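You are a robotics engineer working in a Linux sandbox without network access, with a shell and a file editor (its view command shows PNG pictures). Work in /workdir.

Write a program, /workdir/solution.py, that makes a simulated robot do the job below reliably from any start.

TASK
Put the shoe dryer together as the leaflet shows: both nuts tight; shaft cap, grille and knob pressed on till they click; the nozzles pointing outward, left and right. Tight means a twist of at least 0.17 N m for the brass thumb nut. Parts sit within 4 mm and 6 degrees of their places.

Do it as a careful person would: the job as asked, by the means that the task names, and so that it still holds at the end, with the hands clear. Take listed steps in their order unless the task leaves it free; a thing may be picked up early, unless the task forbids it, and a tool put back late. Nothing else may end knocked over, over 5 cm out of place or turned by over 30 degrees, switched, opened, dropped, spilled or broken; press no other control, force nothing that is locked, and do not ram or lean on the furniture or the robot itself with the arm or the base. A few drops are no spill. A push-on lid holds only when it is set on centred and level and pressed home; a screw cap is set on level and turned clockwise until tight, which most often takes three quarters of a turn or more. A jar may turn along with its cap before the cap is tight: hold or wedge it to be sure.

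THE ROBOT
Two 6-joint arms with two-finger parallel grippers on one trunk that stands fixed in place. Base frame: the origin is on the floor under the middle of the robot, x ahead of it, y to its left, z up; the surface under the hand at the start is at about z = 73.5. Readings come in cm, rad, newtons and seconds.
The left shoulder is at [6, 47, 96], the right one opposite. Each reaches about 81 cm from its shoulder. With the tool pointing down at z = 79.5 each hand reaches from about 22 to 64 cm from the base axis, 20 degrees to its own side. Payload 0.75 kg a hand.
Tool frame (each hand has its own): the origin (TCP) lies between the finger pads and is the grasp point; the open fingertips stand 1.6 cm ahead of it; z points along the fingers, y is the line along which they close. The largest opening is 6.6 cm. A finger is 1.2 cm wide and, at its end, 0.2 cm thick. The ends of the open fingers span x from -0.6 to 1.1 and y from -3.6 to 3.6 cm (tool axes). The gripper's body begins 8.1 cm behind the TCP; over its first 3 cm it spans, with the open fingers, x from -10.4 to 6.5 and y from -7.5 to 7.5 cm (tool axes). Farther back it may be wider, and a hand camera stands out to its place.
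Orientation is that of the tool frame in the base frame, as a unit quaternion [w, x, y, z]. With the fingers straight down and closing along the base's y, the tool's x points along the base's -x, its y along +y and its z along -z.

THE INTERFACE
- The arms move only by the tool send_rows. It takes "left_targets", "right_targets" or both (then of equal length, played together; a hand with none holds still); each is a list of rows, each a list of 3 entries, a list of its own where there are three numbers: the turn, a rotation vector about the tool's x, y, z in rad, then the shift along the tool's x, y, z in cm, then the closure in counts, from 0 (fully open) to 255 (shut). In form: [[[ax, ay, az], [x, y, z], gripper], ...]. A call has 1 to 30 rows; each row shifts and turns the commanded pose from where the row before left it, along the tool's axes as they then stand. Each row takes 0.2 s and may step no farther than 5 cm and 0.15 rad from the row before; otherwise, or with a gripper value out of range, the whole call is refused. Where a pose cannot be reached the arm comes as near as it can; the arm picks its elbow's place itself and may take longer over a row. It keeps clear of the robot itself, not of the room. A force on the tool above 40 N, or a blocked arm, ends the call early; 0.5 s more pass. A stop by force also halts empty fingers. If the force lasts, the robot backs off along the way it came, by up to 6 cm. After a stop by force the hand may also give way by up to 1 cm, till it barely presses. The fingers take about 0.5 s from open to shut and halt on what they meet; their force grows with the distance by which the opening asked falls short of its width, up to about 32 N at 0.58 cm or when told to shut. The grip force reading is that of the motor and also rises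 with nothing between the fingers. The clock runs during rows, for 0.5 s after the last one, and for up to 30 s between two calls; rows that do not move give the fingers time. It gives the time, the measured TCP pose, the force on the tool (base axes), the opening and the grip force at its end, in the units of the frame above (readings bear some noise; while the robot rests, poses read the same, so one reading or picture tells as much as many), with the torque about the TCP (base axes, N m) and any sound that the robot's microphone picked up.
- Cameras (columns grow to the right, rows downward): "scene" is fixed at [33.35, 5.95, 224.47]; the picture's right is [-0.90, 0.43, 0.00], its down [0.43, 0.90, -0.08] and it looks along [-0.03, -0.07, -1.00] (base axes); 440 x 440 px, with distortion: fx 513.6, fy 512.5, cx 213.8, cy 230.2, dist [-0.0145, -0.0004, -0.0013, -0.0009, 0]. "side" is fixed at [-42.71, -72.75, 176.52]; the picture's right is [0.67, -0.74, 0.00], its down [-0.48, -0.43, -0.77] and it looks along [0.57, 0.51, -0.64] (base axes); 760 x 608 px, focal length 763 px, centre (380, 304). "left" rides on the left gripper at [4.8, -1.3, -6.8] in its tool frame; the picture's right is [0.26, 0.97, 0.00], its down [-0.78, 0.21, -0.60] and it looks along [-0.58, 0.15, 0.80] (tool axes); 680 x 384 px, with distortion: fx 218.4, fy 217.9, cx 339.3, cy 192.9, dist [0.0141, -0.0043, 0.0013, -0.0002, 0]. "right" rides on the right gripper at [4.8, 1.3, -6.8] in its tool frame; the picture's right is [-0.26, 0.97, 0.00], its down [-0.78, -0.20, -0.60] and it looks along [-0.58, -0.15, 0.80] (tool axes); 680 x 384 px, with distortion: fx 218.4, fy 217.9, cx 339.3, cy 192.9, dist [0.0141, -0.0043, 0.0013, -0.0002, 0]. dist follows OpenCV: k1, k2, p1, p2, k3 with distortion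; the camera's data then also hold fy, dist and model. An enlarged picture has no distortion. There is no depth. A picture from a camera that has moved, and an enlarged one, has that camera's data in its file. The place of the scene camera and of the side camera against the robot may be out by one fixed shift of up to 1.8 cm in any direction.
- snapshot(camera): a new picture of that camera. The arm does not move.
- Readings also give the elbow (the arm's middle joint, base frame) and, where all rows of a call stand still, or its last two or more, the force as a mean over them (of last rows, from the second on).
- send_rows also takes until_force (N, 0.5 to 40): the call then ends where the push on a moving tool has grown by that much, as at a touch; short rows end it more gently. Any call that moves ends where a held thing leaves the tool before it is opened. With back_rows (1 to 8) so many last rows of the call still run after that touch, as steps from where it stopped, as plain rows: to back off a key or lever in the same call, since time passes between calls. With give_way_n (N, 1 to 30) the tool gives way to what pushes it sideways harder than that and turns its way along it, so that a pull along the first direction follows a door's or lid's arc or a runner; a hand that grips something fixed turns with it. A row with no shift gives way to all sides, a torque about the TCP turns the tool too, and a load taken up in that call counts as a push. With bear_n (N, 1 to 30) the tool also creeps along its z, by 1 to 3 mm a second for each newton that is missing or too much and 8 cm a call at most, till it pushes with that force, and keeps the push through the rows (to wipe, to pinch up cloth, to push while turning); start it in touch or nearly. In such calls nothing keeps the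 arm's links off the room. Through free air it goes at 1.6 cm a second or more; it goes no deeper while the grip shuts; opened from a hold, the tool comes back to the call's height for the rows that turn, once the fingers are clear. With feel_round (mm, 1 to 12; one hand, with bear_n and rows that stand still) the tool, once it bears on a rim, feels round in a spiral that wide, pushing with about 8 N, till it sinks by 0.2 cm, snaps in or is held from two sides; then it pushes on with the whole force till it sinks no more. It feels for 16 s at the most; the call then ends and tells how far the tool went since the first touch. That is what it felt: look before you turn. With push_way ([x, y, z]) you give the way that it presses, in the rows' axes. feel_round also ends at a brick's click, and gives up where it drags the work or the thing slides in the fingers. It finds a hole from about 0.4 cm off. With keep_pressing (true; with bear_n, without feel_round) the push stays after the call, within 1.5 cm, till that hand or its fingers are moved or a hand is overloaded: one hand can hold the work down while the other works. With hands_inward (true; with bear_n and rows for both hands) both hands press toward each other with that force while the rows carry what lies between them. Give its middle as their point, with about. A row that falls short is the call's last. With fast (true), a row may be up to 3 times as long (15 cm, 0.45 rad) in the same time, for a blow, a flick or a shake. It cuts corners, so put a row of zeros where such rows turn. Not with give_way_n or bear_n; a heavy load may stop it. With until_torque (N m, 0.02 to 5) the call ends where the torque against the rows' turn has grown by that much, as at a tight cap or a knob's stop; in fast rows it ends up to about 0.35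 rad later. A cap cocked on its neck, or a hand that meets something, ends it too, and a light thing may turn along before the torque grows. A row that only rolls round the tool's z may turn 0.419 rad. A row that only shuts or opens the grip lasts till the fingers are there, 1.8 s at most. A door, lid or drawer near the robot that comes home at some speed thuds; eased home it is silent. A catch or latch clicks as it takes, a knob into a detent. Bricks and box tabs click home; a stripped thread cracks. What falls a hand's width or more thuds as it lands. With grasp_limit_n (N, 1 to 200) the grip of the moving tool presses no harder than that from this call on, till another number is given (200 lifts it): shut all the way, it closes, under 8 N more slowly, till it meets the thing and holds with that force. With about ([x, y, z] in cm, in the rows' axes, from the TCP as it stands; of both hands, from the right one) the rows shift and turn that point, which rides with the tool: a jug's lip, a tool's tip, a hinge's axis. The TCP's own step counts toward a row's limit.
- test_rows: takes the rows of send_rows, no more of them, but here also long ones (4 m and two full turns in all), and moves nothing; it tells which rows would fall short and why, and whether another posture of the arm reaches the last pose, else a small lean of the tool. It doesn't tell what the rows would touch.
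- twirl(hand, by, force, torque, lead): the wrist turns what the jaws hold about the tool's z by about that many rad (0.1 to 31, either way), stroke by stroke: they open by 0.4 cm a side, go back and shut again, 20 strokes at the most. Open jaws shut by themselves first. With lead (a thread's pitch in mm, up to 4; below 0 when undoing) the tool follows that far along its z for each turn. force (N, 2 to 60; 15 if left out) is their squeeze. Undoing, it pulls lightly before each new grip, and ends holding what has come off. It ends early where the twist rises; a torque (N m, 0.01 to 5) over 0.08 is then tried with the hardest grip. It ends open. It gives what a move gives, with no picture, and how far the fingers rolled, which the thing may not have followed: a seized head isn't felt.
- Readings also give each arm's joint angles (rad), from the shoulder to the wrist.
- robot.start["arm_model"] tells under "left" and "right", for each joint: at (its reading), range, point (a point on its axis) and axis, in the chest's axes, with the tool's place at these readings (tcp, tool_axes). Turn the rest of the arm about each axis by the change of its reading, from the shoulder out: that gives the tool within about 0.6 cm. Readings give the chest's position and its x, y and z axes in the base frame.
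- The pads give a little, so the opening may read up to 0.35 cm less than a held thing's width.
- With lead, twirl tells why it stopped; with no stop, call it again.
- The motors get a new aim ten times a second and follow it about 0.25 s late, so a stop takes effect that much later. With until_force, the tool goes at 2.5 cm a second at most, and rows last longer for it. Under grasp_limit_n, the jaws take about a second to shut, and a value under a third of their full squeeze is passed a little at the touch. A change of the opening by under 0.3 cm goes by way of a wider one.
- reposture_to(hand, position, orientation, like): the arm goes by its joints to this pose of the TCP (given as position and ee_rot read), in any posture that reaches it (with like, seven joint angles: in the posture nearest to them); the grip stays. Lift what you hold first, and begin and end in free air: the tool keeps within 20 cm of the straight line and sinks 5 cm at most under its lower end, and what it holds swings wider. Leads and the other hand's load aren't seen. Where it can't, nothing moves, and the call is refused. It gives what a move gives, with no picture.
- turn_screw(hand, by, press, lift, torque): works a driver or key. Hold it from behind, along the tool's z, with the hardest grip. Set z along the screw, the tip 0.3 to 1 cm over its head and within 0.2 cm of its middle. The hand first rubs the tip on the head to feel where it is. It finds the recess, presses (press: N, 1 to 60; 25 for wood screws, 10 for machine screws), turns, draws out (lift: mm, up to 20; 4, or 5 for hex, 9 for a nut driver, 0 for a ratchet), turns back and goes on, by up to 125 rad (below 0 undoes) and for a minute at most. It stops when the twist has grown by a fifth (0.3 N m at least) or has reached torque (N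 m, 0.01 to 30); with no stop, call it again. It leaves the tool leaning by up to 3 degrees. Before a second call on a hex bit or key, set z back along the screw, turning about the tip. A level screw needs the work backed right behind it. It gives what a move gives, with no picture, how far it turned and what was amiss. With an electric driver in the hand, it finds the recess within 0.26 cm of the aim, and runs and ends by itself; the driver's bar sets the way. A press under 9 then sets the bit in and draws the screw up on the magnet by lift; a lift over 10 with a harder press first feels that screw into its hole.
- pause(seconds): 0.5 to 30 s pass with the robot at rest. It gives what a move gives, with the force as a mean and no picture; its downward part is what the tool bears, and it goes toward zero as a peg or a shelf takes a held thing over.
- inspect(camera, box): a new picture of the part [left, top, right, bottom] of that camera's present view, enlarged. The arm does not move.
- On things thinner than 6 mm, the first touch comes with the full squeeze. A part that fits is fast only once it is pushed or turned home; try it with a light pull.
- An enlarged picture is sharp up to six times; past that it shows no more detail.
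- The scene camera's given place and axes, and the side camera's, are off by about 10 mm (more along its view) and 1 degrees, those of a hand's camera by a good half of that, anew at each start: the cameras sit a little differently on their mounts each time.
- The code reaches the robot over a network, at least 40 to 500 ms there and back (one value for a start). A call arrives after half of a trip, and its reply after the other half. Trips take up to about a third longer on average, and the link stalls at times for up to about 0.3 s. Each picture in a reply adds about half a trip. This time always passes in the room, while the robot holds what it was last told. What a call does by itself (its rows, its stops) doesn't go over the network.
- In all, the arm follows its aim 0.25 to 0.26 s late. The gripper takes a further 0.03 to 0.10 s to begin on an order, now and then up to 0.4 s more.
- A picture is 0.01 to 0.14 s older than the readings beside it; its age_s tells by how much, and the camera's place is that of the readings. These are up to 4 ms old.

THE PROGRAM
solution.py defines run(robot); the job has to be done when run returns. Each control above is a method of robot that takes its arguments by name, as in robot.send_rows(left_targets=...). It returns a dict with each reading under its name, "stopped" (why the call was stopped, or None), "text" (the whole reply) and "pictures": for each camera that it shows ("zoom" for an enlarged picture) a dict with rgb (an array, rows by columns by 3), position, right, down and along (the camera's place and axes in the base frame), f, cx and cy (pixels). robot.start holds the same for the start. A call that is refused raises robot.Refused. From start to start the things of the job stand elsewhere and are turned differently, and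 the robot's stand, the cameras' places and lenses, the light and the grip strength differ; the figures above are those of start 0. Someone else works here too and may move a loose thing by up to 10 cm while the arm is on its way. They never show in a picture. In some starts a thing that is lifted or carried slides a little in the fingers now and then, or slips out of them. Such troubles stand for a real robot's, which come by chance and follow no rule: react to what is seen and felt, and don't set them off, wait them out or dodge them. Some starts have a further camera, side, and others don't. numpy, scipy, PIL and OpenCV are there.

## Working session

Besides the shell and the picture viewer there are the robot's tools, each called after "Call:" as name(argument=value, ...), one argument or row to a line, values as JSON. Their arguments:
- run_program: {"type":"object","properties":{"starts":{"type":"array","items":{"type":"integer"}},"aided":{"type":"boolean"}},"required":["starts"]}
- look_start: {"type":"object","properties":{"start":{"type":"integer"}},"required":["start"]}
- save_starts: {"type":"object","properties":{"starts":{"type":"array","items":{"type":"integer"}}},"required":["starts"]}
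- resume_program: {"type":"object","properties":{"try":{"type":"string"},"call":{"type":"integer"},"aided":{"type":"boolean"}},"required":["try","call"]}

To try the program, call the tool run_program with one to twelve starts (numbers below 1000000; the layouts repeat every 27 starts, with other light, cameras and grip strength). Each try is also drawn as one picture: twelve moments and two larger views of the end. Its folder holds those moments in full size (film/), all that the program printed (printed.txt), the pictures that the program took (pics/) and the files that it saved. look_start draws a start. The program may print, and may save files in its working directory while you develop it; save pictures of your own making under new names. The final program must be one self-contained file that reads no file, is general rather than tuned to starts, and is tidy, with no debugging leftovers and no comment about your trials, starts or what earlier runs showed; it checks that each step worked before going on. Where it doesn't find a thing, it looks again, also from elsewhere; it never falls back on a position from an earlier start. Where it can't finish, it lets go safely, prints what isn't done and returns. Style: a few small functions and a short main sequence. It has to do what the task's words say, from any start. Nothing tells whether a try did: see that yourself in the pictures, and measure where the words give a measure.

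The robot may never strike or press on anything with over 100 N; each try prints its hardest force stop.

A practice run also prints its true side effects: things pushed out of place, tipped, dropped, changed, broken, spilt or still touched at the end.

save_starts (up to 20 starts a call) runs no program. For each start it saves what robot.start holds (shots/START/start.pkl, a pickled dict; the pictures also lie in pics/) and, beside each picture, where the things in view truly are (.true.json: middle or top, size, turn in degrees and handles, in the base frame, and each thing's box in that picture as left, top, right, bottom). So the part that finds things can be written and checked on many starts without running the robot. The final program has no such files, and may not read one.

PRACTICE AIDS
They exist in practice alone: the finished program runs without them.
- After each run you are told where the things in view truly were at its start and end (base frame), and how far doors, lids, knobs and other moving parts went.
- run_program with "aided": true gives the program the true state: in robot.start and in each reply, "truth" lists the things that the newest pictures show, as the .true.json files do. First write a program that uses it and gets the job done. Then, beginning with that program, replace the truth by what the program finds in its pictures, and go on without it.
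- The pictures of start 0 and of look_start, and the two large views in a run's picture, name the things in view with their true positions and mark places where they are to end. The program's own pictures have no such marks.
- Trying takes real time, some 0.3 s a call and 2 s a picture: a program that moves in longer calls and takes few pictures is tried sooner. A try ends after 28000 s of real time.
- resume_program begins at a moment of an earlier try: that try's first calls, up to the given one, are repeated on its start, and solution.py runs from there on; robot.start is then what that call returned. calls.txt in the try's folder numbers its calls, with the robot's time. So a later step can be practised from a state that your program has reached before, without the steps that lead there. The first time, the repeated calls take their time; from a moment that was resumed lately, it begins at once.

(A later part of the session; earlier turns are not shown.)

```bash
cd /workdir && cat src/f_find.py
```

```text
# ---------------------------------------------------------------- finding things

TINTS = {  # hue, saturation and brightness, measured against the table's wood
    "orange": ((-74, -48), (0.65, 9), (-9, 9)),
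    "yellow": ((-100, -73), (0.52, 9), (-9, 9)),
    "red": ((-46, -15), (0.42, 9), (-9, 9)),
    "green": ((-195, -150), (0.1, 9), (-9, 9)),
    "blue": ((-250, -210), (0.15, 9), (-9, 9)),
    "white": ((-270, 90), (0, 0.24), (0.15, 9)),
    "glare": ((-270, 90), (0, 0.6), (0.45, 9)),
    "grey": ((-270, 90), (0, 0.2), (-9, 0.2)),
    "dusky": ((-270, 90), (0, 0.3), (-9, -0.2)),
    "black": ((-270, 90), (0, 0.45), (-9, -0.75)),
    "beech": ((-75, -50), (0.375, 0.62), (-0.15, 9)),
}

Kind = collections.namedtuple("Kind", "count tints yaws foot least")
KINDS = {
    "housing": Kind(1, "grey black", range(0, 180, 6), FEET, 0.22),
    "lid": Kind(1, "white", range(0, 180, 6), 0, 0.17),
    "grille": Kind(1, "grey black", [0], 0, 0.43),
    "long tube": Kind(2, "grey dusky black", [0], 0, 0.35),
    "nozzle": Kind(4, "orange", range(0, 360, 24), 0, 0.2),
    "short tube": Kind(2, "grey dusky black", [0], 0, 0.38),
    "filter": Kind(2, "blue white", range(0, 180, 15), 0.6, 0.4),
    "pot": Kind(2, "green white", [0], 0, 0.27),
    "fan": Kind(1, "yellow", [0], 0, 0.35),
    "nut": Kind(2, "yellow white glare", [0], 0, 0.4),
    "knob": Kind(1, "white", [0], 0, 0.3),
    "cap": Kind(1, "red", [0], 0, 0.42),
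    "rack": Kind(1, "beech", range(0, 180, 6), 0, 0.17),
}
FALLEN = {  # which of its own directions points down when a thing does not stand
    "nozzle": [(0.05, 0.977, 0.207), (0.05, -0.977, 0.207), (-0.4, 0, 0.92)],
    "long tube": [(1, 0, 0)], "short tube": [(1, 0, 0)], "pot": [(1, 0, 0)], "cap": [(1, 0, 0)], "knob": [(1, 0, 0)],
    "nut": [(0.72, 0, -0.695), (1, 0, 0), (0.001, 0, 1)],
    "lid": [(0, 0.42, -0.91), (0, -0.42, -0.91), (0.28, 0, -0.96), (-0.28, 0, -0.96)],
}
SMALL = ("nut", "cap", "knob")
ANY_WAY = [(math.sin(a) * math.cos(b), math.sin(a) * math.sin(b), -math.cos(a))
           for a, count in ((0.3, 6), (1.2, 10), (1.65, 12), (2.1, 10), (2.6, 6)) for b in np.arange(count) * 2 * math.pi / count]
BENCH = (17.5, 81), (-72, 66)


def table_grid(spacing, x=BENCH[0], y=BENCH[1], z=TABLE):
    return np.stack(np.meshgrid(np.arange(*x, spacing), np.arange(*y, spacing), [z], indexing="ij"), -1)[:, :, 0]


class Survey(View):
    """A wide view that is searched by colour and shape."""

    def __init__(self, picture, camera, blockers=()):
        super().__init__(picture, camera, blockers)
        self.open = np.ones(self.rgb.shape[:2], np.uint8)
        self.backdrop = np.zeros(self.open.shape, bool)
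        self.claim(self.blockers)
        light = np.log(cv2.GaussianBlur(self.rgb.astype(np.float32), (0, 0), 0.8) + 8)
        grid = table_grid(1.5, (26, 66)).reshape(-1, 3)
        seen = self.sample(light, self.pixels(grid[self.free(grid)])[None])[0]
        warmth = seen[:, 0] - seen[:, 2]
        red, green, blue = cv2.split(light - np.median(seen[warmth >= np.quantile(warmth, 0.35)], 0).astype(np.float32))
        a, b = red - green + 0.17, blue - (red + green) / 2 - 0.3
        self.strange = np.hypot(a - 0.17, b + 0.3)
        colour = cv2.merge([(np.degrees(np.arctan2(b, a)) + 270) % 360 - 270, np.hypot(a, b), (red + green + blue) / 3])
        self.masks = {name: cv2.inRange(colour, *zip(*ranges)) // 255 for name, ranges in TINTS.items()}
        self.edge, self.level, self.least, self.ghosts, self.strays = BENCH[0][0], 0.0, 0.0, [], ()

    def claim(self, hulls):
        """Keep later searches off these solids."""
        for hull in hulls:
            if self.local(hull.corners)[:, 2].min() > 0.5:
                cv2.fillConvexPoly(self.open, cv2.convexHull(self.pixels(hull.corners).round().astype(np.int32)), 0)

    def paint(self, tints):
        mask = functools.reduce(cv2.max, [self.masks[name] for name in tints.split()])
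        return (mask * self.open * ~self.backdrop).astype(np.float32)

    def belies(self, thing):
        """Whether much of a thing's place is in sight and has another colour."""
        other = self.open - self.paint(KINDS[thing.kind].tints)
        return self.sample(other, self.pixels(carry(thing.T, thing.shape.body))[None]).mean() > 0.3

    def from_above(self, image, grid):
        return self.sample(image, self.pixels(grid)) * self.inside(grid)

    def table_edge(self):
        """How near to the robot the table's wood comes."""
        grid = table_grid(0.5, (15, 40), (-50, 50))
        strange = np.quantile(self.sample(self.strange, self.pixels(grid)), 0.3, axis=1)
        return grid[np.argmax(strange < 0.06), 0, 0]

    def claim_backdrop(self):
        """Keep later searches off the wall, the leaflet and other broad things."""
        scale = self.f / (self.eye[2] - TABLE)
        other = cv2.morphologyEx((self.strange > 0.15).astype(np.uint8), cv2.MORPH_OPEN, np.ones((3, 3)))
        other = cv2.morphologyEx(other, cv2.MORPH_CLOSE, np.ones((round(scale),) * 2)) * self.open
        core = cv2.distanceTransform(other, cv2.DIST_L2, 3) > 4.5 * scale
        self.backdrop = (cv2.distanceTransform((~core).astype(np.uint8), cv2.DIST_L2, 3) < 7 * scale) & (other > 0)

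    def blobs(self, paint, radius, z, near, count):
        """Places at the height z where patches of paint of about this radius lie."""
        grid = table_grid(0.4, z=z)
        top = self.from_above(paint, grid) * (grid[..., 0] > self.edge - 1)
        size = radius / 0.4
        blob = cv2.GaussianBlur(top, (0, 0), 0.45 * size) - 0.9 * cv2.GaussianBlur(top, (0, 0), 1.1 * size)
        blob *= np.interp(abs(grid[..., 1]), (46, 54), (1, 0.6 if radius < 1.3 else 0.9))
        if near is not None:
            blob *= norm(grid[..., :2] - near[0][:2], axis=2) < near[1]
        least = max(0.03, 0.2 * blob.max())
        while count and blob.max() > least:
            row, column = np.unravel_index(blob.argmax(), blob.shape)
            cv2.circle(blob, (int(column), int(row)), int(5 + 0.6 * size), 0, -1)
            count -= 1
            yield grid[row, column]

    def search(self, kind, downs, near):
        """Likely fits of this kind of thing, resting in these ways; near is a place and a distance."""
        shape, paint, guesses = SHAPES[kind], self.paint(KINDS[kind].tints), []
        girth = np.ptp(shape.corners, axis=0).prod() ** (1 / 3) / 2 * (1.5 if shape.radius > 10 else 1)
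        spare = 2 if shape.radius > 10 else 7 if kind in ("nozzle", "filter") else 18
        reach, propped = 1.5 + (0.8 if "tube" in kind else 0.45) * shape.radius, downs is ANY_WAY
        for down in downs:
            rest = resting(kind, tipped(down), self.level or None)
            middle = carry(rest, shape.middle)
            for place in self.blobs(paint, girth, middle[2], near, 4 if propped else 3 * KINDS[kind].count + spare):
                found = []
                for yaw in KINDS[kind].yaws if down[2] == -1 or kind == "lid" else range(0, 360, 24):
                    T = flat(*place, yaw * DEG) @ pose(-middle) @ rest
                    found += [(score, self.grounded(kind, S, T)) for score, S
                              in self.best_shifts(shape, T, reach, 2, paint)]
                guesses += distinct(found, 3)
        guesses = distinct(guesses, 60 if propped else 5 * KINDS[kind].count + spare - 2)
        slips = (0, -7.1, 7.1) if kind == "rack" else [0]
        fits = [refine(shape, [self], T, T, self.unsure(kind, T)) for _, S in guesses for x in slips for T in [S @ flat(x, 0, 0)]]
        for fit in fits:
            fit.score *= 0.8 if propped else 1
        return [self.facing(kind, fit) for fit in fits] if kind in ("housing", "lid") else fits

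    def unsure(self, kind, T):
        if self.level:
            return doubt((3, 3, 1), (10, 10, 30))
        if kind == "nozzle":
            return doubt((3, 3, 0.3), (3, 3, 30) if T[2, 2] > 0.99 else (8, 8, 30))
        return doubt((3, 3, 0.02), (0.05, 0.05, 10))

    def facing(self, kind, fit):
        """Of a fit and its half turn, the one on which the timer's side is right."""
        ways = [fit.T, fit.T @ flat(0, 0, 0, math.pi)]
        T = max(ways, key=lambda T: refine(MARKS[kind], [self], T, T, doubt(0.05, 0.1), (3, 2)).score)
        return refine(SHAPES[kind], [self], T, T, self.unsure(kind, T), (3, 2))

    def grounded(self, kind, seen, rest):
        """The attitude rest, moved level to where the pose seen lies in the picture."""
        middle = carry(rest, SHAPES[kind].middle)
        return shifted(rest, self.on_level(self.pixels(carry(seen, SHAPES[kind].middle)), middle[2]) - middle)

    def merit(self, kind, fit, paint):
        share = self.sample(paint, self.pixels(carry(fit.T, SHAPES[kind].body))[None]).mean()
        if kind == "rack":
            share = 0.5 + 0.2 * share
        elif kind in ("nut", "knob") and fit.T[2, 2] > 0.9:
            hole = refine(MARKS["nut"], [self], fit.T, fit.T, doubt(0.08, 0.1), (3, 2)).score
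            share = min(share, 0.35 + 0.6 * (hole if kind == "nut" else 1 - hole))
        elif kind == "long tube":
            short = locate(SHAPES["short tube"], [self], fit.T, self.unsure(kind, fit.T), 1.5, 1).score
            end_on = np.interp(angle_between(self.eye - fit.T[:3, 3], fit.T[:3, 2]), (0.04, 0.14), (0.47, 1))
            share *= min(end_on, np.interp(short - fit.score, (0.04, 0.12), (1, 0.5)))
        return fit.score * min(1, share / 0.7) * min(1, fit.count / 45) * self.trust(kind, fit.T)

    def trust(self, kind, T):
        """Less for a find that a closer look has belied, or that lies far aside, among other jobs' things.
        From afar the top of a bottle looks like a small part, so there must be bare wood round one."""
        shape, aside = SHAPES[kind], abs(T[1, 3])
        belied = sum(ghost.kind == kind and norm(ghost.T[:3, 3] - T[:3, 3]) < 1.5 for ghost in self.ghosts)
        trust, far = 0.75 ** belied * (1 - 0.002 * aside), self.local(T[:3, 3])[2]
        if far < 60 or kind not in SMALL + ("pot",):
            return trust
        outline = cv2.convexHull(self.pixels(carry(T, shape.corners)).astype(np.float32))[None, :, 0]
        around = outline + unit(outline - self.pixels(carry(T, shape.middle))) * 0.6 * self.f / far
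        joined = np.mean((self.sample(self.strange, around) > 0.11) * self.sample(self.open, around))
        return trust * (1 - 0.8 * joined) * (aside < 50 or kind == "pot")

    def take(self, kind, count, near=None):
        """Up to count poses of this kind of thing, standing or else fallen; they are claimed.
        Much looks like a small part on its side, so that is looked for only if one has gone astray."""
        fits = self.search(kind, [-UP] + FALLEN["nozzle"] * (kind == "nozzle"), near)
        found = self.choose(kind, count, fits, 0.47 if kind == "nozzle" else KINDS[kind].least)
        if len(found) < count and kind in FALLEN and (kind not in SMALL or kind in self.strays):
            fits += self.search(kind, ANY_WAY if kind == "nozzle" else FALLEN[kind], near)
            wary = 0.05 * min(3, sum(ghost.kind == kind for ghost in self.ghosts))
            found += self.choose(kind, count - len(found), fits, KINDS[kind].least + wary)
        return found

    def choose(self, kind, count, fits, least):
        found = []
        while fits and len(found) < count:
            paint = self.paint(KINDS[kind].tints)
            merits = [self.merit(kind, fit, paint) for fit in fits]
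            if max(merits) < max(least, self.least):
                break
            found.append(fits[np.argmax(merits)].T)
            print("  found", kind, round(max(merits), 2), found[-1][:3, 3], round(found[-1][2, 2], 2))  #dbg
            hulls = [hull.moved(found[-1]) for hull in SHAPES[kind].hulls]
            self.claim(hulls)
            self.blockers += hulls
        return found

    def clutter(self, grid):
        """Over a grid on the table: guessed heights of what is not known, and where the wood is bare."""
        cell = grid[1, 0, 0] - grid[0, 0, 0]
        seen = cv2.erode(self.from_above(self.open, grid), np.ones((round(1.4 / cell),) * 2))
        seen &= grid[..., 0] > self.edge + 1
        other = (self.from_above(self.strange, grid) > 0.13) * seen
        other = cv2.morphologyEx(other, cv2.MORPH_OPEN, np.ones((round(0.8 / cell),) * 2))
        depth = cell * cv2.distanceTransform(cv2.morphologyEx(other, cv2.MORPH_CLOSE, np.ones((7, 7))), cv2.DIST_L2, 3)
        broad = self.from_above(self.backdrop.astype(np.uint8), grid) * seen
        heights = np.where(broad, 4 * cv2.dilate(depth, np.ones((round(4 / cell),) * 2)), 4 * depth).clip(0, 32)
        return (TABLE - 0.1 + heights).astype(np.float32), self.inside(grid) & (grid[..., 0] > self.edge + 1)


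def tipped(down):
    """The attitude in which this direction of a thing points down."""
    return pose(axes=between(np.array(down), -UP))


def resting(kind, T, foot=None):
    """T, raised or lowered till the thing stands on the table."""
    foot = -0.2 if kind == "nozzle" and T[2, 2] < 0.5 else KINDS[kind].foot if foot is None else foot
    return shifted(T, UP * (TABLE + foot - carry(T, SHAPES[kind].corners)[:, 2].min()))
```

```bash
cd /workdir && cat q4.py; ls runs/039_start334 runs/039_start334/film; cat runs/039_start334/printed.txt | head; tail -n 15 runs/039_start334/calls.txt; grep -n "travel" runs/039_start334/log.txt | tail -n 5; tail -n 8 runs/039_start335/log.txt; tail -n 14 runs/039_start335/calls.txt
```

```text
import re,glob,sys,cv2,numpy as np
kind=sys.argv[1]; ims=[]
for f in sorted(sum((glob.glob('runs/%s_start*/log.txt'%r) for r in sys.argv[2:]),[])):
    L=open(f).read(); out=[]
    for b in re.findall(r'(?s)MOVE %s \w+ True.*?(?=\nMOVE|\Z)'%kind,L):
        b=b.split('Trouble')[0] if 'FINAL' not in b else b[:b.index('FINAL')+70]
        n=len(re.findall(r'\n      0 \[',b))
        if not n: continue
        pre=b[:re.search(r'\n      0 \[',b).start()]
        o=int(re.findall(r'hold .*\n +\[o(\d+)',pre)[-1]); steps=len(re.findall(r'\n      \d+ \[',b))
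        holds=re.findall(r'hold (\S+) \d+ \S+ \[(.*)\]',pre)
        out.append('%d att %d steps o%d '%(n,steps,o)+' '.join('%s/%.0f'%(s,float(v.split()[4])) for s,v in holds))
        if len(out)<3:
            im=cv2.imread(f[:-7]+'o/%03d.jpg'%o)[:,250:450].copy(); cv2.putText(im,f.split('start')[1][:-8]+' a%d s%d'%(n,steps),(2,16),0,.6,(0,255,255),2); ims.append(cv2.resize(im,(150,288),interpolation=cv2.INTER_AREA))
    print(f[5:-8],' | '.join(out))
while len(ims)%12: ims.append(ims[0]*0)
cv2.imwrite('v/a.png',np.vstack([np.hstack(ims[i:i+12]) for i in range(0,len(ims),12)]))
runs/039_start334:
calls.txt
film
film.png
log.txt
o
over0.pkl
over1.pkl
over2.pkl
pics
printed.txt
solution.py
st_survey.pkl

runs/039_start334/film:
00_0s.png
01_61s.png
02_139s.png
03_239s.png
04_373s.png
05_580s.png
06_794s.png
07_1043s.png
08_1291s.png
09_1595s.png
10_1966s.png
11_2396s.png
1393 2374.0 s send_rows
1394 2375.1 s send_rows
1395 2376.2 s send_rows
1396 2377.2 s send_rows
1397 2378.3 s send_rows
1398 2379.4 s send_rows
1399 2380.5 s send_rows
1400 2380.9 s inspect
1401 2382.2 s send_rows
1402 2383.7 s send_rows
1403 2386.4 s send_rows
1404 2386.8 s inspect
1405 2387.3 s inspect
1406 2394.7 s send_rows
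1407 2395.9 s send_rows
1398:  travel left [ 24.  66. 106.] risk 1.2 36
1403:  travel left [ 38.82  17.14 106.68] risk 0.9 26
1410:  travel left [ 39.22  13.14 103.62] risk 0.8 24
1420:  travel left [39.8  14.05 99.45] risk 0.2 4
1462:  travel left [ 24.  66. 106.] risk 1.1 32
  travel right [ 24. -66. 106.] risk 1.4 42
  housing 0.67 228 [0.07 0.01 0.  ] [ 0.01 -0.02 -0.16]
     [o299] c1333
  REVIEW 0.6 [ 0.03  0.1  -0.03 -0.8   0.03 -0.93]
  REVIEW 0.66 [-0.01  0.02 -0.03  0.87 -0.3  -0.96]
  REVIEW 0.62 [ 0.17  0.03 -0.03 -1.02  0.09 -1.94]
  REVIEW 0.7 [ 0.01  0.11 -0.03  0.8  -0.55 -2.04]
The shoe dryer is put together.
1320 1960.8 s send_rows
1321 1961.0 s inspect
1322 1961.3 s inspect
1323 1968.8 s send_rows
1324 1971.9 s send_rows
1325 1972.1 s inspect
1326 1972.4 s inspect
1327 1972.7 s inspect
1328 1973.0 s inspect
1329 1973.2 s inspect
1330 1973.5 s inspect
1331 1973.8 s inspect
1332 1974.1 s inspect
1333 1974.4 s inspect
```

```bash
cd /workdir && rm -f v/a.png && python -c "
import cv2,numpy as np
a=[cv2.imread(f) for f in ('runs/039_start334/film/00_0s.png','runs/039_start334/film/05_580s.png','runs/039_start334/film/11_2396s.png')]
print(a[0].shape)
cv2.imwrite('v/a.png',np.hstack(a))"; sed -n 1385,1425p runs/039_start334/log.txt | cut -c1-160
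```

```text
(400, 640, 3)
   lower [-0.02 -0.07 -0.19] [0.1 0.4 2. ]
   lower [-0.03 -0.1  -0.19] [-0.7  2.4  4.3]
   lower [ 0.02 -0.15 -0.18] [-0.4  1.3  4.5]
   lower [ 0.02 -0.16 -0.19] [-0.4  1.2  7.9]
  hold 0.66 95 3.18 [ 0.09 -0.03  0.03  0.27 -0.39 -0.5 ]
     [o307] c1346
   in -0.25 [-0.01  0.02  1.  ]
  housing 0.75 59 [ 0.15 -0.41  0.05] [-0.15 -0.22 -0.09]
     [o308] c1350
  track nozzle 0.71 96 0.71 [ 0.16 -0.38  0.01] [ 1.27 -0.83  0.82]
     [o309] c1351
  FINAL nozzle False [ 0.15 -0.52 -0.27  0.14 -1.16  0.84]
== done nozzle call 1351 cpu 73 wall 1362
  travel left [ 24.  66. 106.] risk 1.2 36
  housing 0.69 218 [ 0.05 -0.03  0.  ] [ 0.01  0.03 -0.16]
     [o310] c1362
  REVIEW 0.65 [ 0.01  0.08 -0.04 -1.1   0.38  0.79]
  REVIEW 0.7 [ 0.12  0.17 -0.03  0.85  0.7  -4.78]
  travel left [ 38.82  17.14 106.68] risk 0.9 26
  housing 0.58 148 [-0.09 -0.2   0.07] [ 0.06 -0.05 -0.06]
     [o311] c1364
  track nozzle 0.62 142 0.62 [ 0.03 -0.15 -0.27] [-0.37 -1.2  -5.69]
     [o312] c1365
  FINAL nozzle False [ 0.17  0.04 -0.27 -0.37 -1.2  -5.66]
MOVE nozzle left True 5.2 [39.85 13.97 94.44] [ 0.08  0.1  -0.99] [39.65 13.65 92.1 ]
  travel left [ 39.22  13.14 103.62] risk 0.8 24
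  track nozzle 0.68 99 0.68 [-0.1   0.29 -0.41] [-1.38  1.57  0.55]
     [o313] c1367
  track nozzle 0.71 98 0.71 [-0.01 -0.08  0.06] [-1.14  0.28  0.11]
     [o314] c1369
   ease 1.8 left 0.28 [-1.   0.7  0.8] None
   ease 0.28 left 0.13 [-3.   2.6 -0.7] None
  at pick [ 0.1   0.   -0.09]
  hold 0.75 96 3.19 [ 0.01 -0.09 -0.28  0.03 -1.2   0.67]
     [o315] c1376
  travel left [39.8  14.05 99.45] risk 0.2 4
  housing 0.85 47 [0.03 0.1  0.09] [ 0.02  0.01 -0.09]
     [o316] c1378
  hold 0.74 96 3.19 [ 0.    0.01  0.01 -0.2  -0.31 -0.  ]
     [o317] c1379
  seat 0.69 213 [ 0.03  0.18 -0.05] load off [ 0.11 -0.23  5.7  -0.06 -0.02 -0.33]
```

View /workdir/v/a.png

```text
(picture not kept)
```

```bash
cd /workdir && cat src/e_arm.py src/d_chain.py
```

```text
# ---------------------------------------------------------------- moving and looking

OPEN = 6.6
STIFFNESS = np.array([300, 320, 170, 65, 65, 65]) * 100
STRIDE = np.array([3.5, 3.5, 4, 4, 4, 5.5]) * DEG


class Trouble(Exception):
    """A step that did not work out; lost is a thing whose place is no longer known."""

    def __init__(self, text, lost=None):
        super().__init__(text)
        self.lost = lost


def closure_for(width):
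    return round(255 * float(np.clip(1 - width / OPEN, 0, 1)))


def steps_between(a, b, size):
    count = max(1, math.ceil(np.max(np.abs(b - a) / size)))
    return [a + (b - a) * k / count for k in range(1, count + 1)]


def line(start, end, spacing):
    step = offset(end, start)
    count = max(1, math.ceil(norm(step[:3]) / spacing), math.ceil(norm(step[3:]) / 0.14))
    return [nudged(start, step * k / count, start[:3, 3]) for k in range(1, count + 1)]


def zoom_box(view, middle, radius):
    """The part of a view that holds a ball, or None where enlarging gains little."""
    half = max(radius * view.f / max(view.local(middle)[2], 1), view.size[1] / 12) * view.size / view.size[1]
    if half[1] > 0.4 * view.size[1]:
        return None
    at = np.clip(view.pixels(middle), half, view.size - 1 - half)
    return [int(v) for v in np.round(np.r_[at - half, at + half])]


def fit_fingers(view, tool, width, reach):
    """The tool's pose as its own camera shows it, within reach cm of where it should be."""
    shape, steps, view.blockers = finger_edges(width), np.arange(-reach, reach + 0.01, 0.1), []
    guesses = [guess for z in steps[::2] for guess in distinct(view.best_slides(shape, tool, (steps, steps, z), [0]), 2)]
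    return max((refine(shape, [view], T, tool, doubt(0.6, 0.8)) for _, T in guesses), key=lambda fit: fit.score, default=Fit(tool))


class Arm:
    """One arm. Poses given to it and by it are true ones; joint angles are as read."""

    def __init__(self, robot, side, calibration, bench):
        self.robot, self.side, self.calibration, self.bench = robot, side, calibration, bench
        self.chain, self.lens = calibration.chains[side], robot.start["pictures"][side]
        self.lag, self.stiction = np.zeros(6), np.array([0.13, 1.2, 0.3, 0.15, 0.22, 0.15]) * DEG
        self.closure, self.load, self.held, self.match, self.balks, self.snapped = 0, None, None, 0.0, 0, False
        self.note(robot.start)

    def note(self, reply):
        self.reply = reply
        self.q = self.chain.joints(read_pose(reply, self.side))
        self.width = reply[self.side + "_grip_width"]
        self.force = np.array(reply[self.side + "_contact_force"])
        self.twist = -np.dot(reply[self.side + "_moment"], self.chain.tool(self.q)[:3, 2])
        for sound in re.findall("snap|click|pop", " ".join(re.findall("heard:.*", reply["text"]))):
            self.snapped = sound != "pop"
            self.bench.hear(self.snapped, self.tool()[:3, 3])
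        if self.load:
            self.load.T = self.tool() @ self.held

    def calm(self):
        """The upward force that is read now, as far as friction can account for it."""
        return min(self.force[2], 3)

    def tool(self, q=None):
        q = self.q if q is None else q
        return self.chain.tool(q + self.calibration.errors(self.side, q))

    def joints_for(self, T):
        q = self.chain.joints(T)
        return q - self.calibration.errors(self.side, q - self.calibration.errors(self.side, q))

    def send(self, aims, **options):
        """Send the commanded poses that follow the present one as rows."""
        rows, last = [], self.chain.tool(self.q + self.lag)
        for aim in aims:
            for T in line(last, aim, 4.5):
                step, last = inv(last) @ T, T
                rows.append([turn_of(step[:3, :3]).tolist(), step[:3, 3].tolist(), self.closure])
        for k in range(0, len(rows), 30):
            if self.play_rows(rows[k:k + 30], **options):
                break
        return self.reply["stopped"]

    def play_rows(self, rows, **options):
        self.note(self.robot.send_rows(**{self.side + "_targets": rows}, **options))
        if self.load and self.width < min(0.8 * GRIPS[self.load.kind].width - 0.45, 2.0):
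            thing, self.load, self.lag = self.load, None, np.zeros(6)
            raise Trouble(f"the {thing.kind} is not in the fingers", thing)
        return self.reply["stopped"]

    def play(self, q):
        """How far each joint's aim has to lead before friction lets it follow."""
        lever = norm(self.chain.links(q)[1][:2] - self.chain.shoulder[:2])
        return self.stiction * (1, 0.23 + 0.0154 * lever, 1, 1, 1, 1)

    def follow(self, path, **options):
        """Go through these joint angles, leading each joint by its play."""
        lag, last, run, aims = self.lag, self.q, np.zeros(6), [self.chain.tool(self.q + self.lag)]
        for q in path:
            run, play = np.where(run * (q - last) >= 0, run, 0) + q - last, self.play(q)
            lag = lag.clip(-play, play)
            lag = lag + (np.sign(run) * play - lag) * np.clip(abs(run) / (0.12 * DEG) - 0.3, 0, 1)
            aims.append(self.chain.tool(q + lag))
            last = q
        stopped = self.send(aims[1:], **options)
        if stopped and "row's line" not in self.reply["text"]:
            self.lag = np.zeros(6)
        elif stopped:
            way = unit(aims[-1][:3, 3] - aims[-2][:3, 3])
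            here = self.chain.tool(self.q)[:3, 3]
            aim = min(aims[1:], key=lambda T: norm(T[:3, 3] - here))
            self.lag = self.chain.joints(shifted(aim, way * (way @ (here - aim[:3, 3])))) - self.q
        else:
            reversed_ = (abs(run) > 1.5 * DEG) & (self.lag * np.sign(run) < -0.6 * play)
            self.stiction += 0.15 * reversed_ * np.clip((last - self.q) * np.sign(run), -self.stiction, 0.5 * DEG)
            self.lag = np.where(abs(run) > DEG, lag, np.clip(last + lag - self.q, -play, play))
        return stopped

    def lead(self, change):
        """Change the joints' aims by this much."""
        aim = self.q + self.lag + change
        self.lag = np.zeros(6) if self.send([self.chain.tool(aim)]) else aim - self.q

    def nudge(self, step, pivot):
        self.lead(self.joints_for(nudged(self.tool(), step, pivot)) - self.joints_for(self.tool()))

    def bear(self, force, point):
        """One step toward bearing on a point of the tool with this force and no other."""
        self.lead(0.7 * self.chain.levers(self.q, point) @ (self.force - force) / STIFFNESS)

    def relax(self):
        self.lead(-self.lag)

    def glide(self, T, spacing=2.0, **options):
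        return self.follow([self.joints_for(P) for P in line(self.tool(), T, spacing)], **options)

    def swing(self, T):
        return self.follow(steps_between(self.q, self.joints_for(T), STRIDE))

    def pivoted(self, q, point, place):
        """These joint angles, with the wrist bent to bring a point of the tool over a place."""
        levers = self.chain.levers(q, point)[3:5, :2]
        return q + np.r_[0, 0, 0, np.linalg.solve(levers.T, (place - carry(self.tool(q), point))[:2]), 0]

    def sweep(self, spin, point, place, **options):
        """Turn the last joint to this angle while the wrist keeps a point of the tool over a place."""
        path = steps_between(self.q, np.r_[self.q[:5], spin], 0.131)
        return self.follow([self.pivoted(q, point, place) for q in path], **options)

    def ease(self, T, force):
        """Go straight to T unless something holds the tool back; tell how far is left."""
        for _ in range(4):
            before = norm((T - self.tool())[:3, 3])
            stopped = self.glide(T, 0.5, until_force=force)
            left = norm((T - self.tool())[:3, 3])
            print("   ease", round(before, 2), "left", round(left, 2), self.force, str(stopped)[:40])  #dbg
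            if left < 0.2 or stopped and before - left < 0.25:
                break
        return left

    def grip(self, width):
        self.closure = closure_for(width)
        self.play_rows([[[0, 0, 0], [0, 0, 0], self.closure]] * 2)

    def hulls(self, q):
        """Solids that stand for the hand and the arm."""
        elbow, wrist, tool = self.chain.links(q)
        hulls = [hull.moved(tool) for hull in finger_hulls(self.width, 0.5) + PALM_HULLS]
        for a, b in ((self.chain.shoulder, elbow), (elbow, wrist)):
            hulls += rod(5, -4, norm(b - a) + 4).moved(pose(a, between(UP, b - a))).hulls
        return hulls

    def camera(self):
        return self.calibration.camera(self.side, self.q)

    def look(self, middle=None, radius=None, kind=View):
        """The hand camera's whole view, or the enlarged part round a ball."""
        height, width = self.lens["rgb"].shape[:2]
        box = None if middle is None else zoom_box(Lens(self.lens, self.camera()), middle, radius)
        picture = self.robot.inspect(camera=self.side, box=box or [0, 0, width, height])["pictures"]["zoom"]
        fingers = finger_hulls(self.width + 0.3 * bool(self.load), 0.1)
        return kind(picture, self.camera(), [hull.moved(self.tool()) for hull in fingers])

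    def find_fingers(self, least):
        """Measure how the camera sits on the hand; tell whether the fingers showed well enough."""
        for radius, reach in (99, 2.6), (3.5, 0.0):
            view = self.look(carry(self.tool(), (0, 0, 1)), radius)
            fit = fit_fingers(view, self.tool(), self.width, reach)
            print(self.side, "fingers", round(fit.score, 2), offset(fit.T, self.tool(), (0, 0, 1.6))[:3])  #dbg
            if fit.score < least:
                return False
            self.calibration.see_fingers(self.side, view, fit)
        return True


# ---------------------------------------------------------------- kinematics and calibration

SIDES = ("left", "right")
REACH = 59.9
JOINTS_LOW = np.array([-1.9, -1.2, 0, -2.0, 0.18, -2.85])
JOINTS_HIGH = np.array([1.9, 1.205, 2.85, 2.0, 2.08, 2.85])


def about_y(a):
    c, s = math.cos(a), math.sin(a)
    return np.array([[c, 0, s], [0, 1, 0], [-s, 0, c]])


def about_z(a):
    c, s = math.cos(a), math.sin(a)
    return np.array([[c, -s, 0], [s, c, 0], [0, 0, 1]])


def camera_pose(picture):
    u, _, v = np.linalg.svd(np.c_[picture["right"], picture["down"], picture["along"]])
    return pose(picture["position"], u @ v)


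def read_pose(reply, side):
    w, x, y, z = reply[side + "_ee_rot"]
    return pose(reply[side + "_position"], Rotation.from_quat([x, y, z, w]).as_matrix())


class Chain:
    """One arm's geometry, in the angles swing, shoulder, elbow, roll, pitch and spin."""

    def __init__(self, start, side):
        model = start["arm_model"][side]
        _, shoulder, _, elbow, _, wrist, _ = np.array(model["point"])
        self.shoulder = shoulder + start["chest position"]
        self.upper, self.lower, self.hand = norm(elbow - shoulder), norm(wrist - elbow), norm(model["tcp"] - wrist)
        self.bend = angle_between(UP, elbow - shoulder) - model["at"][1]

    def links(self, q):
        """Elbow, wrist and tool pose."""
        swing = about_z(q[0])
        elbow = self.shoulder + self.upper * (swing @ about_y(q[1] + self.bend))[:, 2]
        forearm = swing @ about_y(q[1] + q[2])
        wrist = elbow + self.lower * forearm[:, 2]
        axes = forearm @ about_z(q[3]) @ about_y(q[4]) @ about_z(q[5])
        return elbow, wrist, pose(wrist + self.hand * axes[:, 2], axes)

    def tool(self, q):
        return self.links(q)[2]

    def levers(self, q, point):
        """How a point of the tool moves with each joint."""
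        return np.array([carry(self.tool(q + d), point) - carry(self.tool(q), point) for d in np.eye(6) * 1e-5]) / 1e-5

    def wrist(self, T):
        """Where the wrist is from the shoulder; like joints, it takes one pose or many."""
        return T[..., :3, 3] - self.hand * T[..., :3, 2] - self.shoulder

    def joints(self, T):
        x, y, z = np.moveaxis(self.wrist(T), -1, 0)
        square = x * x + y * y + z * z - self.upper ** 2 - self.lower ** 2
        knee = np.arccos(np.clip(square / (2 * self.upper * self.lower), -1, 1))
        lift = np.arctan2(self.lower * np.sin(knee), self.upper + self.lower * np.cos(knee))
        swing, upper = np.arctan2(y, x), np.arctan2(np.hypot(x, y), z) - lift
        c, s, down, out = np.cos(swing), np.sin(swing), np.cos(upper + knee), np.sin(upper + knee)
        forearm = np.stack([c * down, s * down, -out, -s, c, 0 * c, c * out, s * out, down], -1)
        M = forearm.reshape(*np.shape(c), 3, 3) @ T[..., :3, :3]
        return np.stack([swing, upper - self.bend, knee + self.bend, np.arctan2(M[..., 1, 2], M[..., 0, 2]),
                         np.arccos(np.clip(M[..., 2, 2], -1, 1)), np.arctan2(M[..., 2, 1], -M[..., 2, 0])], -1)

    def forearm(self, T):
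        """Points along the underside of the forearm."""
        q = self.joints(T)
        swing, drop = q[..., None, 0], q[..., None, 1] + self.bend
        elbow = self.upper * np.stack([np.cos(swing) * np.sin(drop), np.sin(swing) * np.sin(drop), np.cos(drop)], -1)
        return self.shoulder - 4 * UP + elbow + np.linspace(0, 1, 7)[:, None] * (self.wrist(T)[..., None, :] - elbow)

    def strain(self, T):
        """How awkward a pose is for the arm: infinite where it is out of reach."""
        q, far = self.joints(T), norm(self.wrist(T), axis=-1)
        room = np.minimum(q - JOINTS_LOW, JOINTS_HIGH - q).min(-1)
        cost = 0.6 * np.maximum(far - 57, 0) + 0.1 * np.maximum(25 - far, 0)
        cost += 6 * np.maximum(0.3 - room, 0) + 60 * np.maximum(0.05 - room, 0)
        return np.where((room > 0) & (far < REACH), cost, np.inf)


class Calibration:
    """A Kalman filter for the joints' errors, the cameras' mounts and the housing's place."""

    SLOTS = {"left": 0, "right": 15, "scene": 30}

    def __init__(self, start):
        self.chains = {side: Chain(start, side) for side in SIDES}
        self.mounts = {name: camera_pose(picture) for name, picture in start["pictures"].items()}
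        for side in SIDES:
            self.mounts[side] = inv(read_pose(start, side)) @ self.mounts[side]
        self.forget()

    def forget(self):
        arm = np.r_[0.6, 0.6, 0.9, np.array([0.7] * 3 + [1.3, 0.7, 0.7, 3.2, 2.5, 4.5, 0.4, 0.5, 0.4]) * DEG]
        fixed = [1.2] * 3 + [1.2 * DEG] * 3
        self.state, self.cover = np.zeros(39), np.diag(np.r_[arm, arm, fixed, 9, 9, 1] ** 2)
        self.cover[[6, 9, 21, 24], [9, 6, 24, 21]] = -0.7 * arm[6] * arm[9]
        self.settled = False

    def errors(self, side, q, state=None):
        """How far the joints truly lie from their readings: zero errors and sag."""
        x = (self.state if state is None else state)[self.SLOTS[side] + 6:]
        pitch = q[1] + q[2]
        sag = (0, x[6] * math.sin(q[1] + 0.2), x[7] * math.sin(pitch), 0, x[8] * math.sin(pitch + q[4]), 0)
        return x[:6] + sag

    def mount(self, name, state=None):
        x = (self.state if state is None else state)[self.SLOTS[name]:]
        return self.mounts[name] @ pose(x[:3], turn(x[3:6]))

    def camera(self, name, q=None, state=None):
        if name not in SIDES:
            return self.mount(name, state)
        return self.chains[name].tool(q + self.errors(name, q, state)) @ self.mount(name, state)

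    def housing(self, state=None):
        x, y, yaw = (self.state if state is None else state)[-3:]
        return flat(x, y, TABLE + FEET, yaw)

    def doubt_housing(self, shift, yaw, T=None):
        if T is not None:
            self.state[-3:] = *T[:2, 3], yaw_of(T)
        self.cover[-3:, -3:] += np.diag([shift ** 2, shift ** 2, yaw ** 2])

    def update(self, miss, cover, most=np.inf):
        """Take in a measurement whose miss(state) should be zero, unless it is too unlikely."""
        x = self.state.copy()
        for _ in range(2):
            here = miss(x)
            J = np.array([miss(x + d) - here for d in np.eye(len(x)) * 1e-5]).T / 1e-5
            news, spread = J @ (x - self.state) - here, J @ self.cover @ J.T + cover
            surprise = math.sqrt(news @ np.linalg.solve(spread, news))
            gain = self.cover @ J.T @ inv(spread + cover * max(0, surprise - 3.5) ** 2)
            x = self.state + gain @ news
        if surprise < most:
            self.state, self.cover = x, self.cover - gain @ J @ self.cover
        return surprise < most

    def see_housing(self, name, q, view, fit):
        """Take in a sighting of the housing; once all is settled, one that does not fit means that it has slid."""
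        def miss(x):
            return offset(self.camera(name, q, x) @ inv(view.camera) @ fit.T, self.housing(x), fit.middle)

        cover = 4 * fit.cover + inv(doubt(0.04, 0.12))
        if not self.update(miss, cover, 4 if self.settled else np.inf):
            self.doubt_housing(1.0, 3 * DEG)
            self.update(miss, cover)

    def see_fingers(self, side, view, fit):
        seen = inv(view.camera) @ fit.T
        self.update(lambda x: offset(self.mount(side, x) @ seen, np.eye(4), fit.middle),
                    4 * fit.cover + inv(doubt(0.02, 0.15)))
```

```bash
cd /workdir && grep -n "travel right" runs/039_start334/log.txt | tail -n 6; grep -n "TEXT" runs/039_start334/log.txt | tail -n 8 | cut -c1-400; ls runs/039_start334/pics | tail -n 70 | tr '\n' ' '; grep -h "TEXT" runs/039_start*/log.txt | grep -v heard | cut -c1-250 | head -20
```

```text
1187:  travel right [ 39.49  13.78 100.37] risk 1.1 33
1221:  travel right [ 61.72 -36.26  85.6 ] risk 0.7 21
1231:  travel right [ 37.27  -6.71 100.57] risk 0.7 19
1290:  travel right [ 62.33 -34.07  81.49] risk 1.7 49
1302:  travel right [29.17 -5.22 93.66] risk 1.9 53
1343:  travel right [ 24. -66. 106.] risk 1.4 42
265:    TEXT 254 heard: snap
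848:    TEXT 897 heard: snap
895:    TEXT 935 heard: snap
1115:    TEXT 1119 right hand out of reach, approached as far as the arm can: row 10 (row 10: joint 5 at its end (1 is at the shoulder); short by 1.1 cm and 0.0 rad)
1303:    TEXT 1276 right hand out of reach, approached as far as the arm can: row 8 (row 8: joint 5 at its end (1 is at the shoulder); short by 1.8 cm and 0.105 rad)
1344:    TEXT 1306 right hand out of reach, approached as far as the arm can: row 6 (row 6: joint 5 at its end (1 is at the shoulder); short by 1.1 cm and 0.0 rad)
751_zoom.json 751_zoom.png 752_zoom.json 752_zoom.png 757_zoom.json 757_zoom.png 759_zoom.json 759_zoom.png 771_zoom.json 771_zoom.png 781_zoom.json 781_zoom.png 792_zoom.json 792_zoom.png 801_zoom.json 801_zoom.png 811_zoom.json 811_zoom.png 820_zoom.json 820_zoom.png 830_zoom.json 830_zoom.png 840_zoom.json 840_zoom.png 851_zoom.json 851_zoom.png 860_zoom.json 860_zoom.png 869_zoom.json 869_zoom.png 878_zoom.json 878_zoom.png 889_zoom.json 889_zoom.png 902_zoom.json 902_zoom.png 913_zoom.json 913_zoom.png 925_zoom.json 925_zoom.png 926_zoom.json 926_zoom.png 930_zoom.json 930_zoom.png 932_zoom.json 932_zoom.png 939_zoom.json 939_zoom.png 942_zoom.json 942_zoom.png 943_zoom.json 943_zoom.png 945_zoom.json 945_zoom.png 959_zoom.json 959_zoom.png 962_zoom.json 962_zoom.png 964_zoom.json 964_zoom.png 970_zoom.json 970_zoom.png 973_zoom.json 973_zoom.png 974_zoom.json 974_zoom.png 976_zoom.json 976_zoom.png 998_zoom.json 998_zoom.png     TEXT 1119 right hand out of reach, approached as far as the arm can: row 10 (row 10: joint 5 at its end (1 is at the shoulder); short by 1.1 cm and 0.0 rad)
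    TEXT 1276 right hand out of reach, approached as far as the arm can: row 8 (row 8: joint 5 at its end (1 is at the shoulder); short by 1.8 cm and 0.105 rad)
    TEXT 1306 right hand out of reach, approached as far as the arm can: row 6 (row 6: joint 5 at its end (1 is at the shoulder); short by 1.1 cm and 0.0 rad)
```

```bash
cd /workdir && rm -f v/a.png && python -c "
import cv2,numpy as np,glob
fs=sorted(glob.glob('runs/03[69]_start*/film/11_*'))
a=[]
for f in fs:
    im=cv2.resize(cv2.imread(f)[:,120:520],(250,250),interpolation=cv2.INTER_AREA); cv2.putText(im,f[14:17],(2,16),0,.6,(0,255,255),2); a.append(im)
cv2.imwrite('v/a.png',np.vstack([np.hstack(a[i:i+6]) for i in range(0,24,6)]))"
```

```text
(no output)
```

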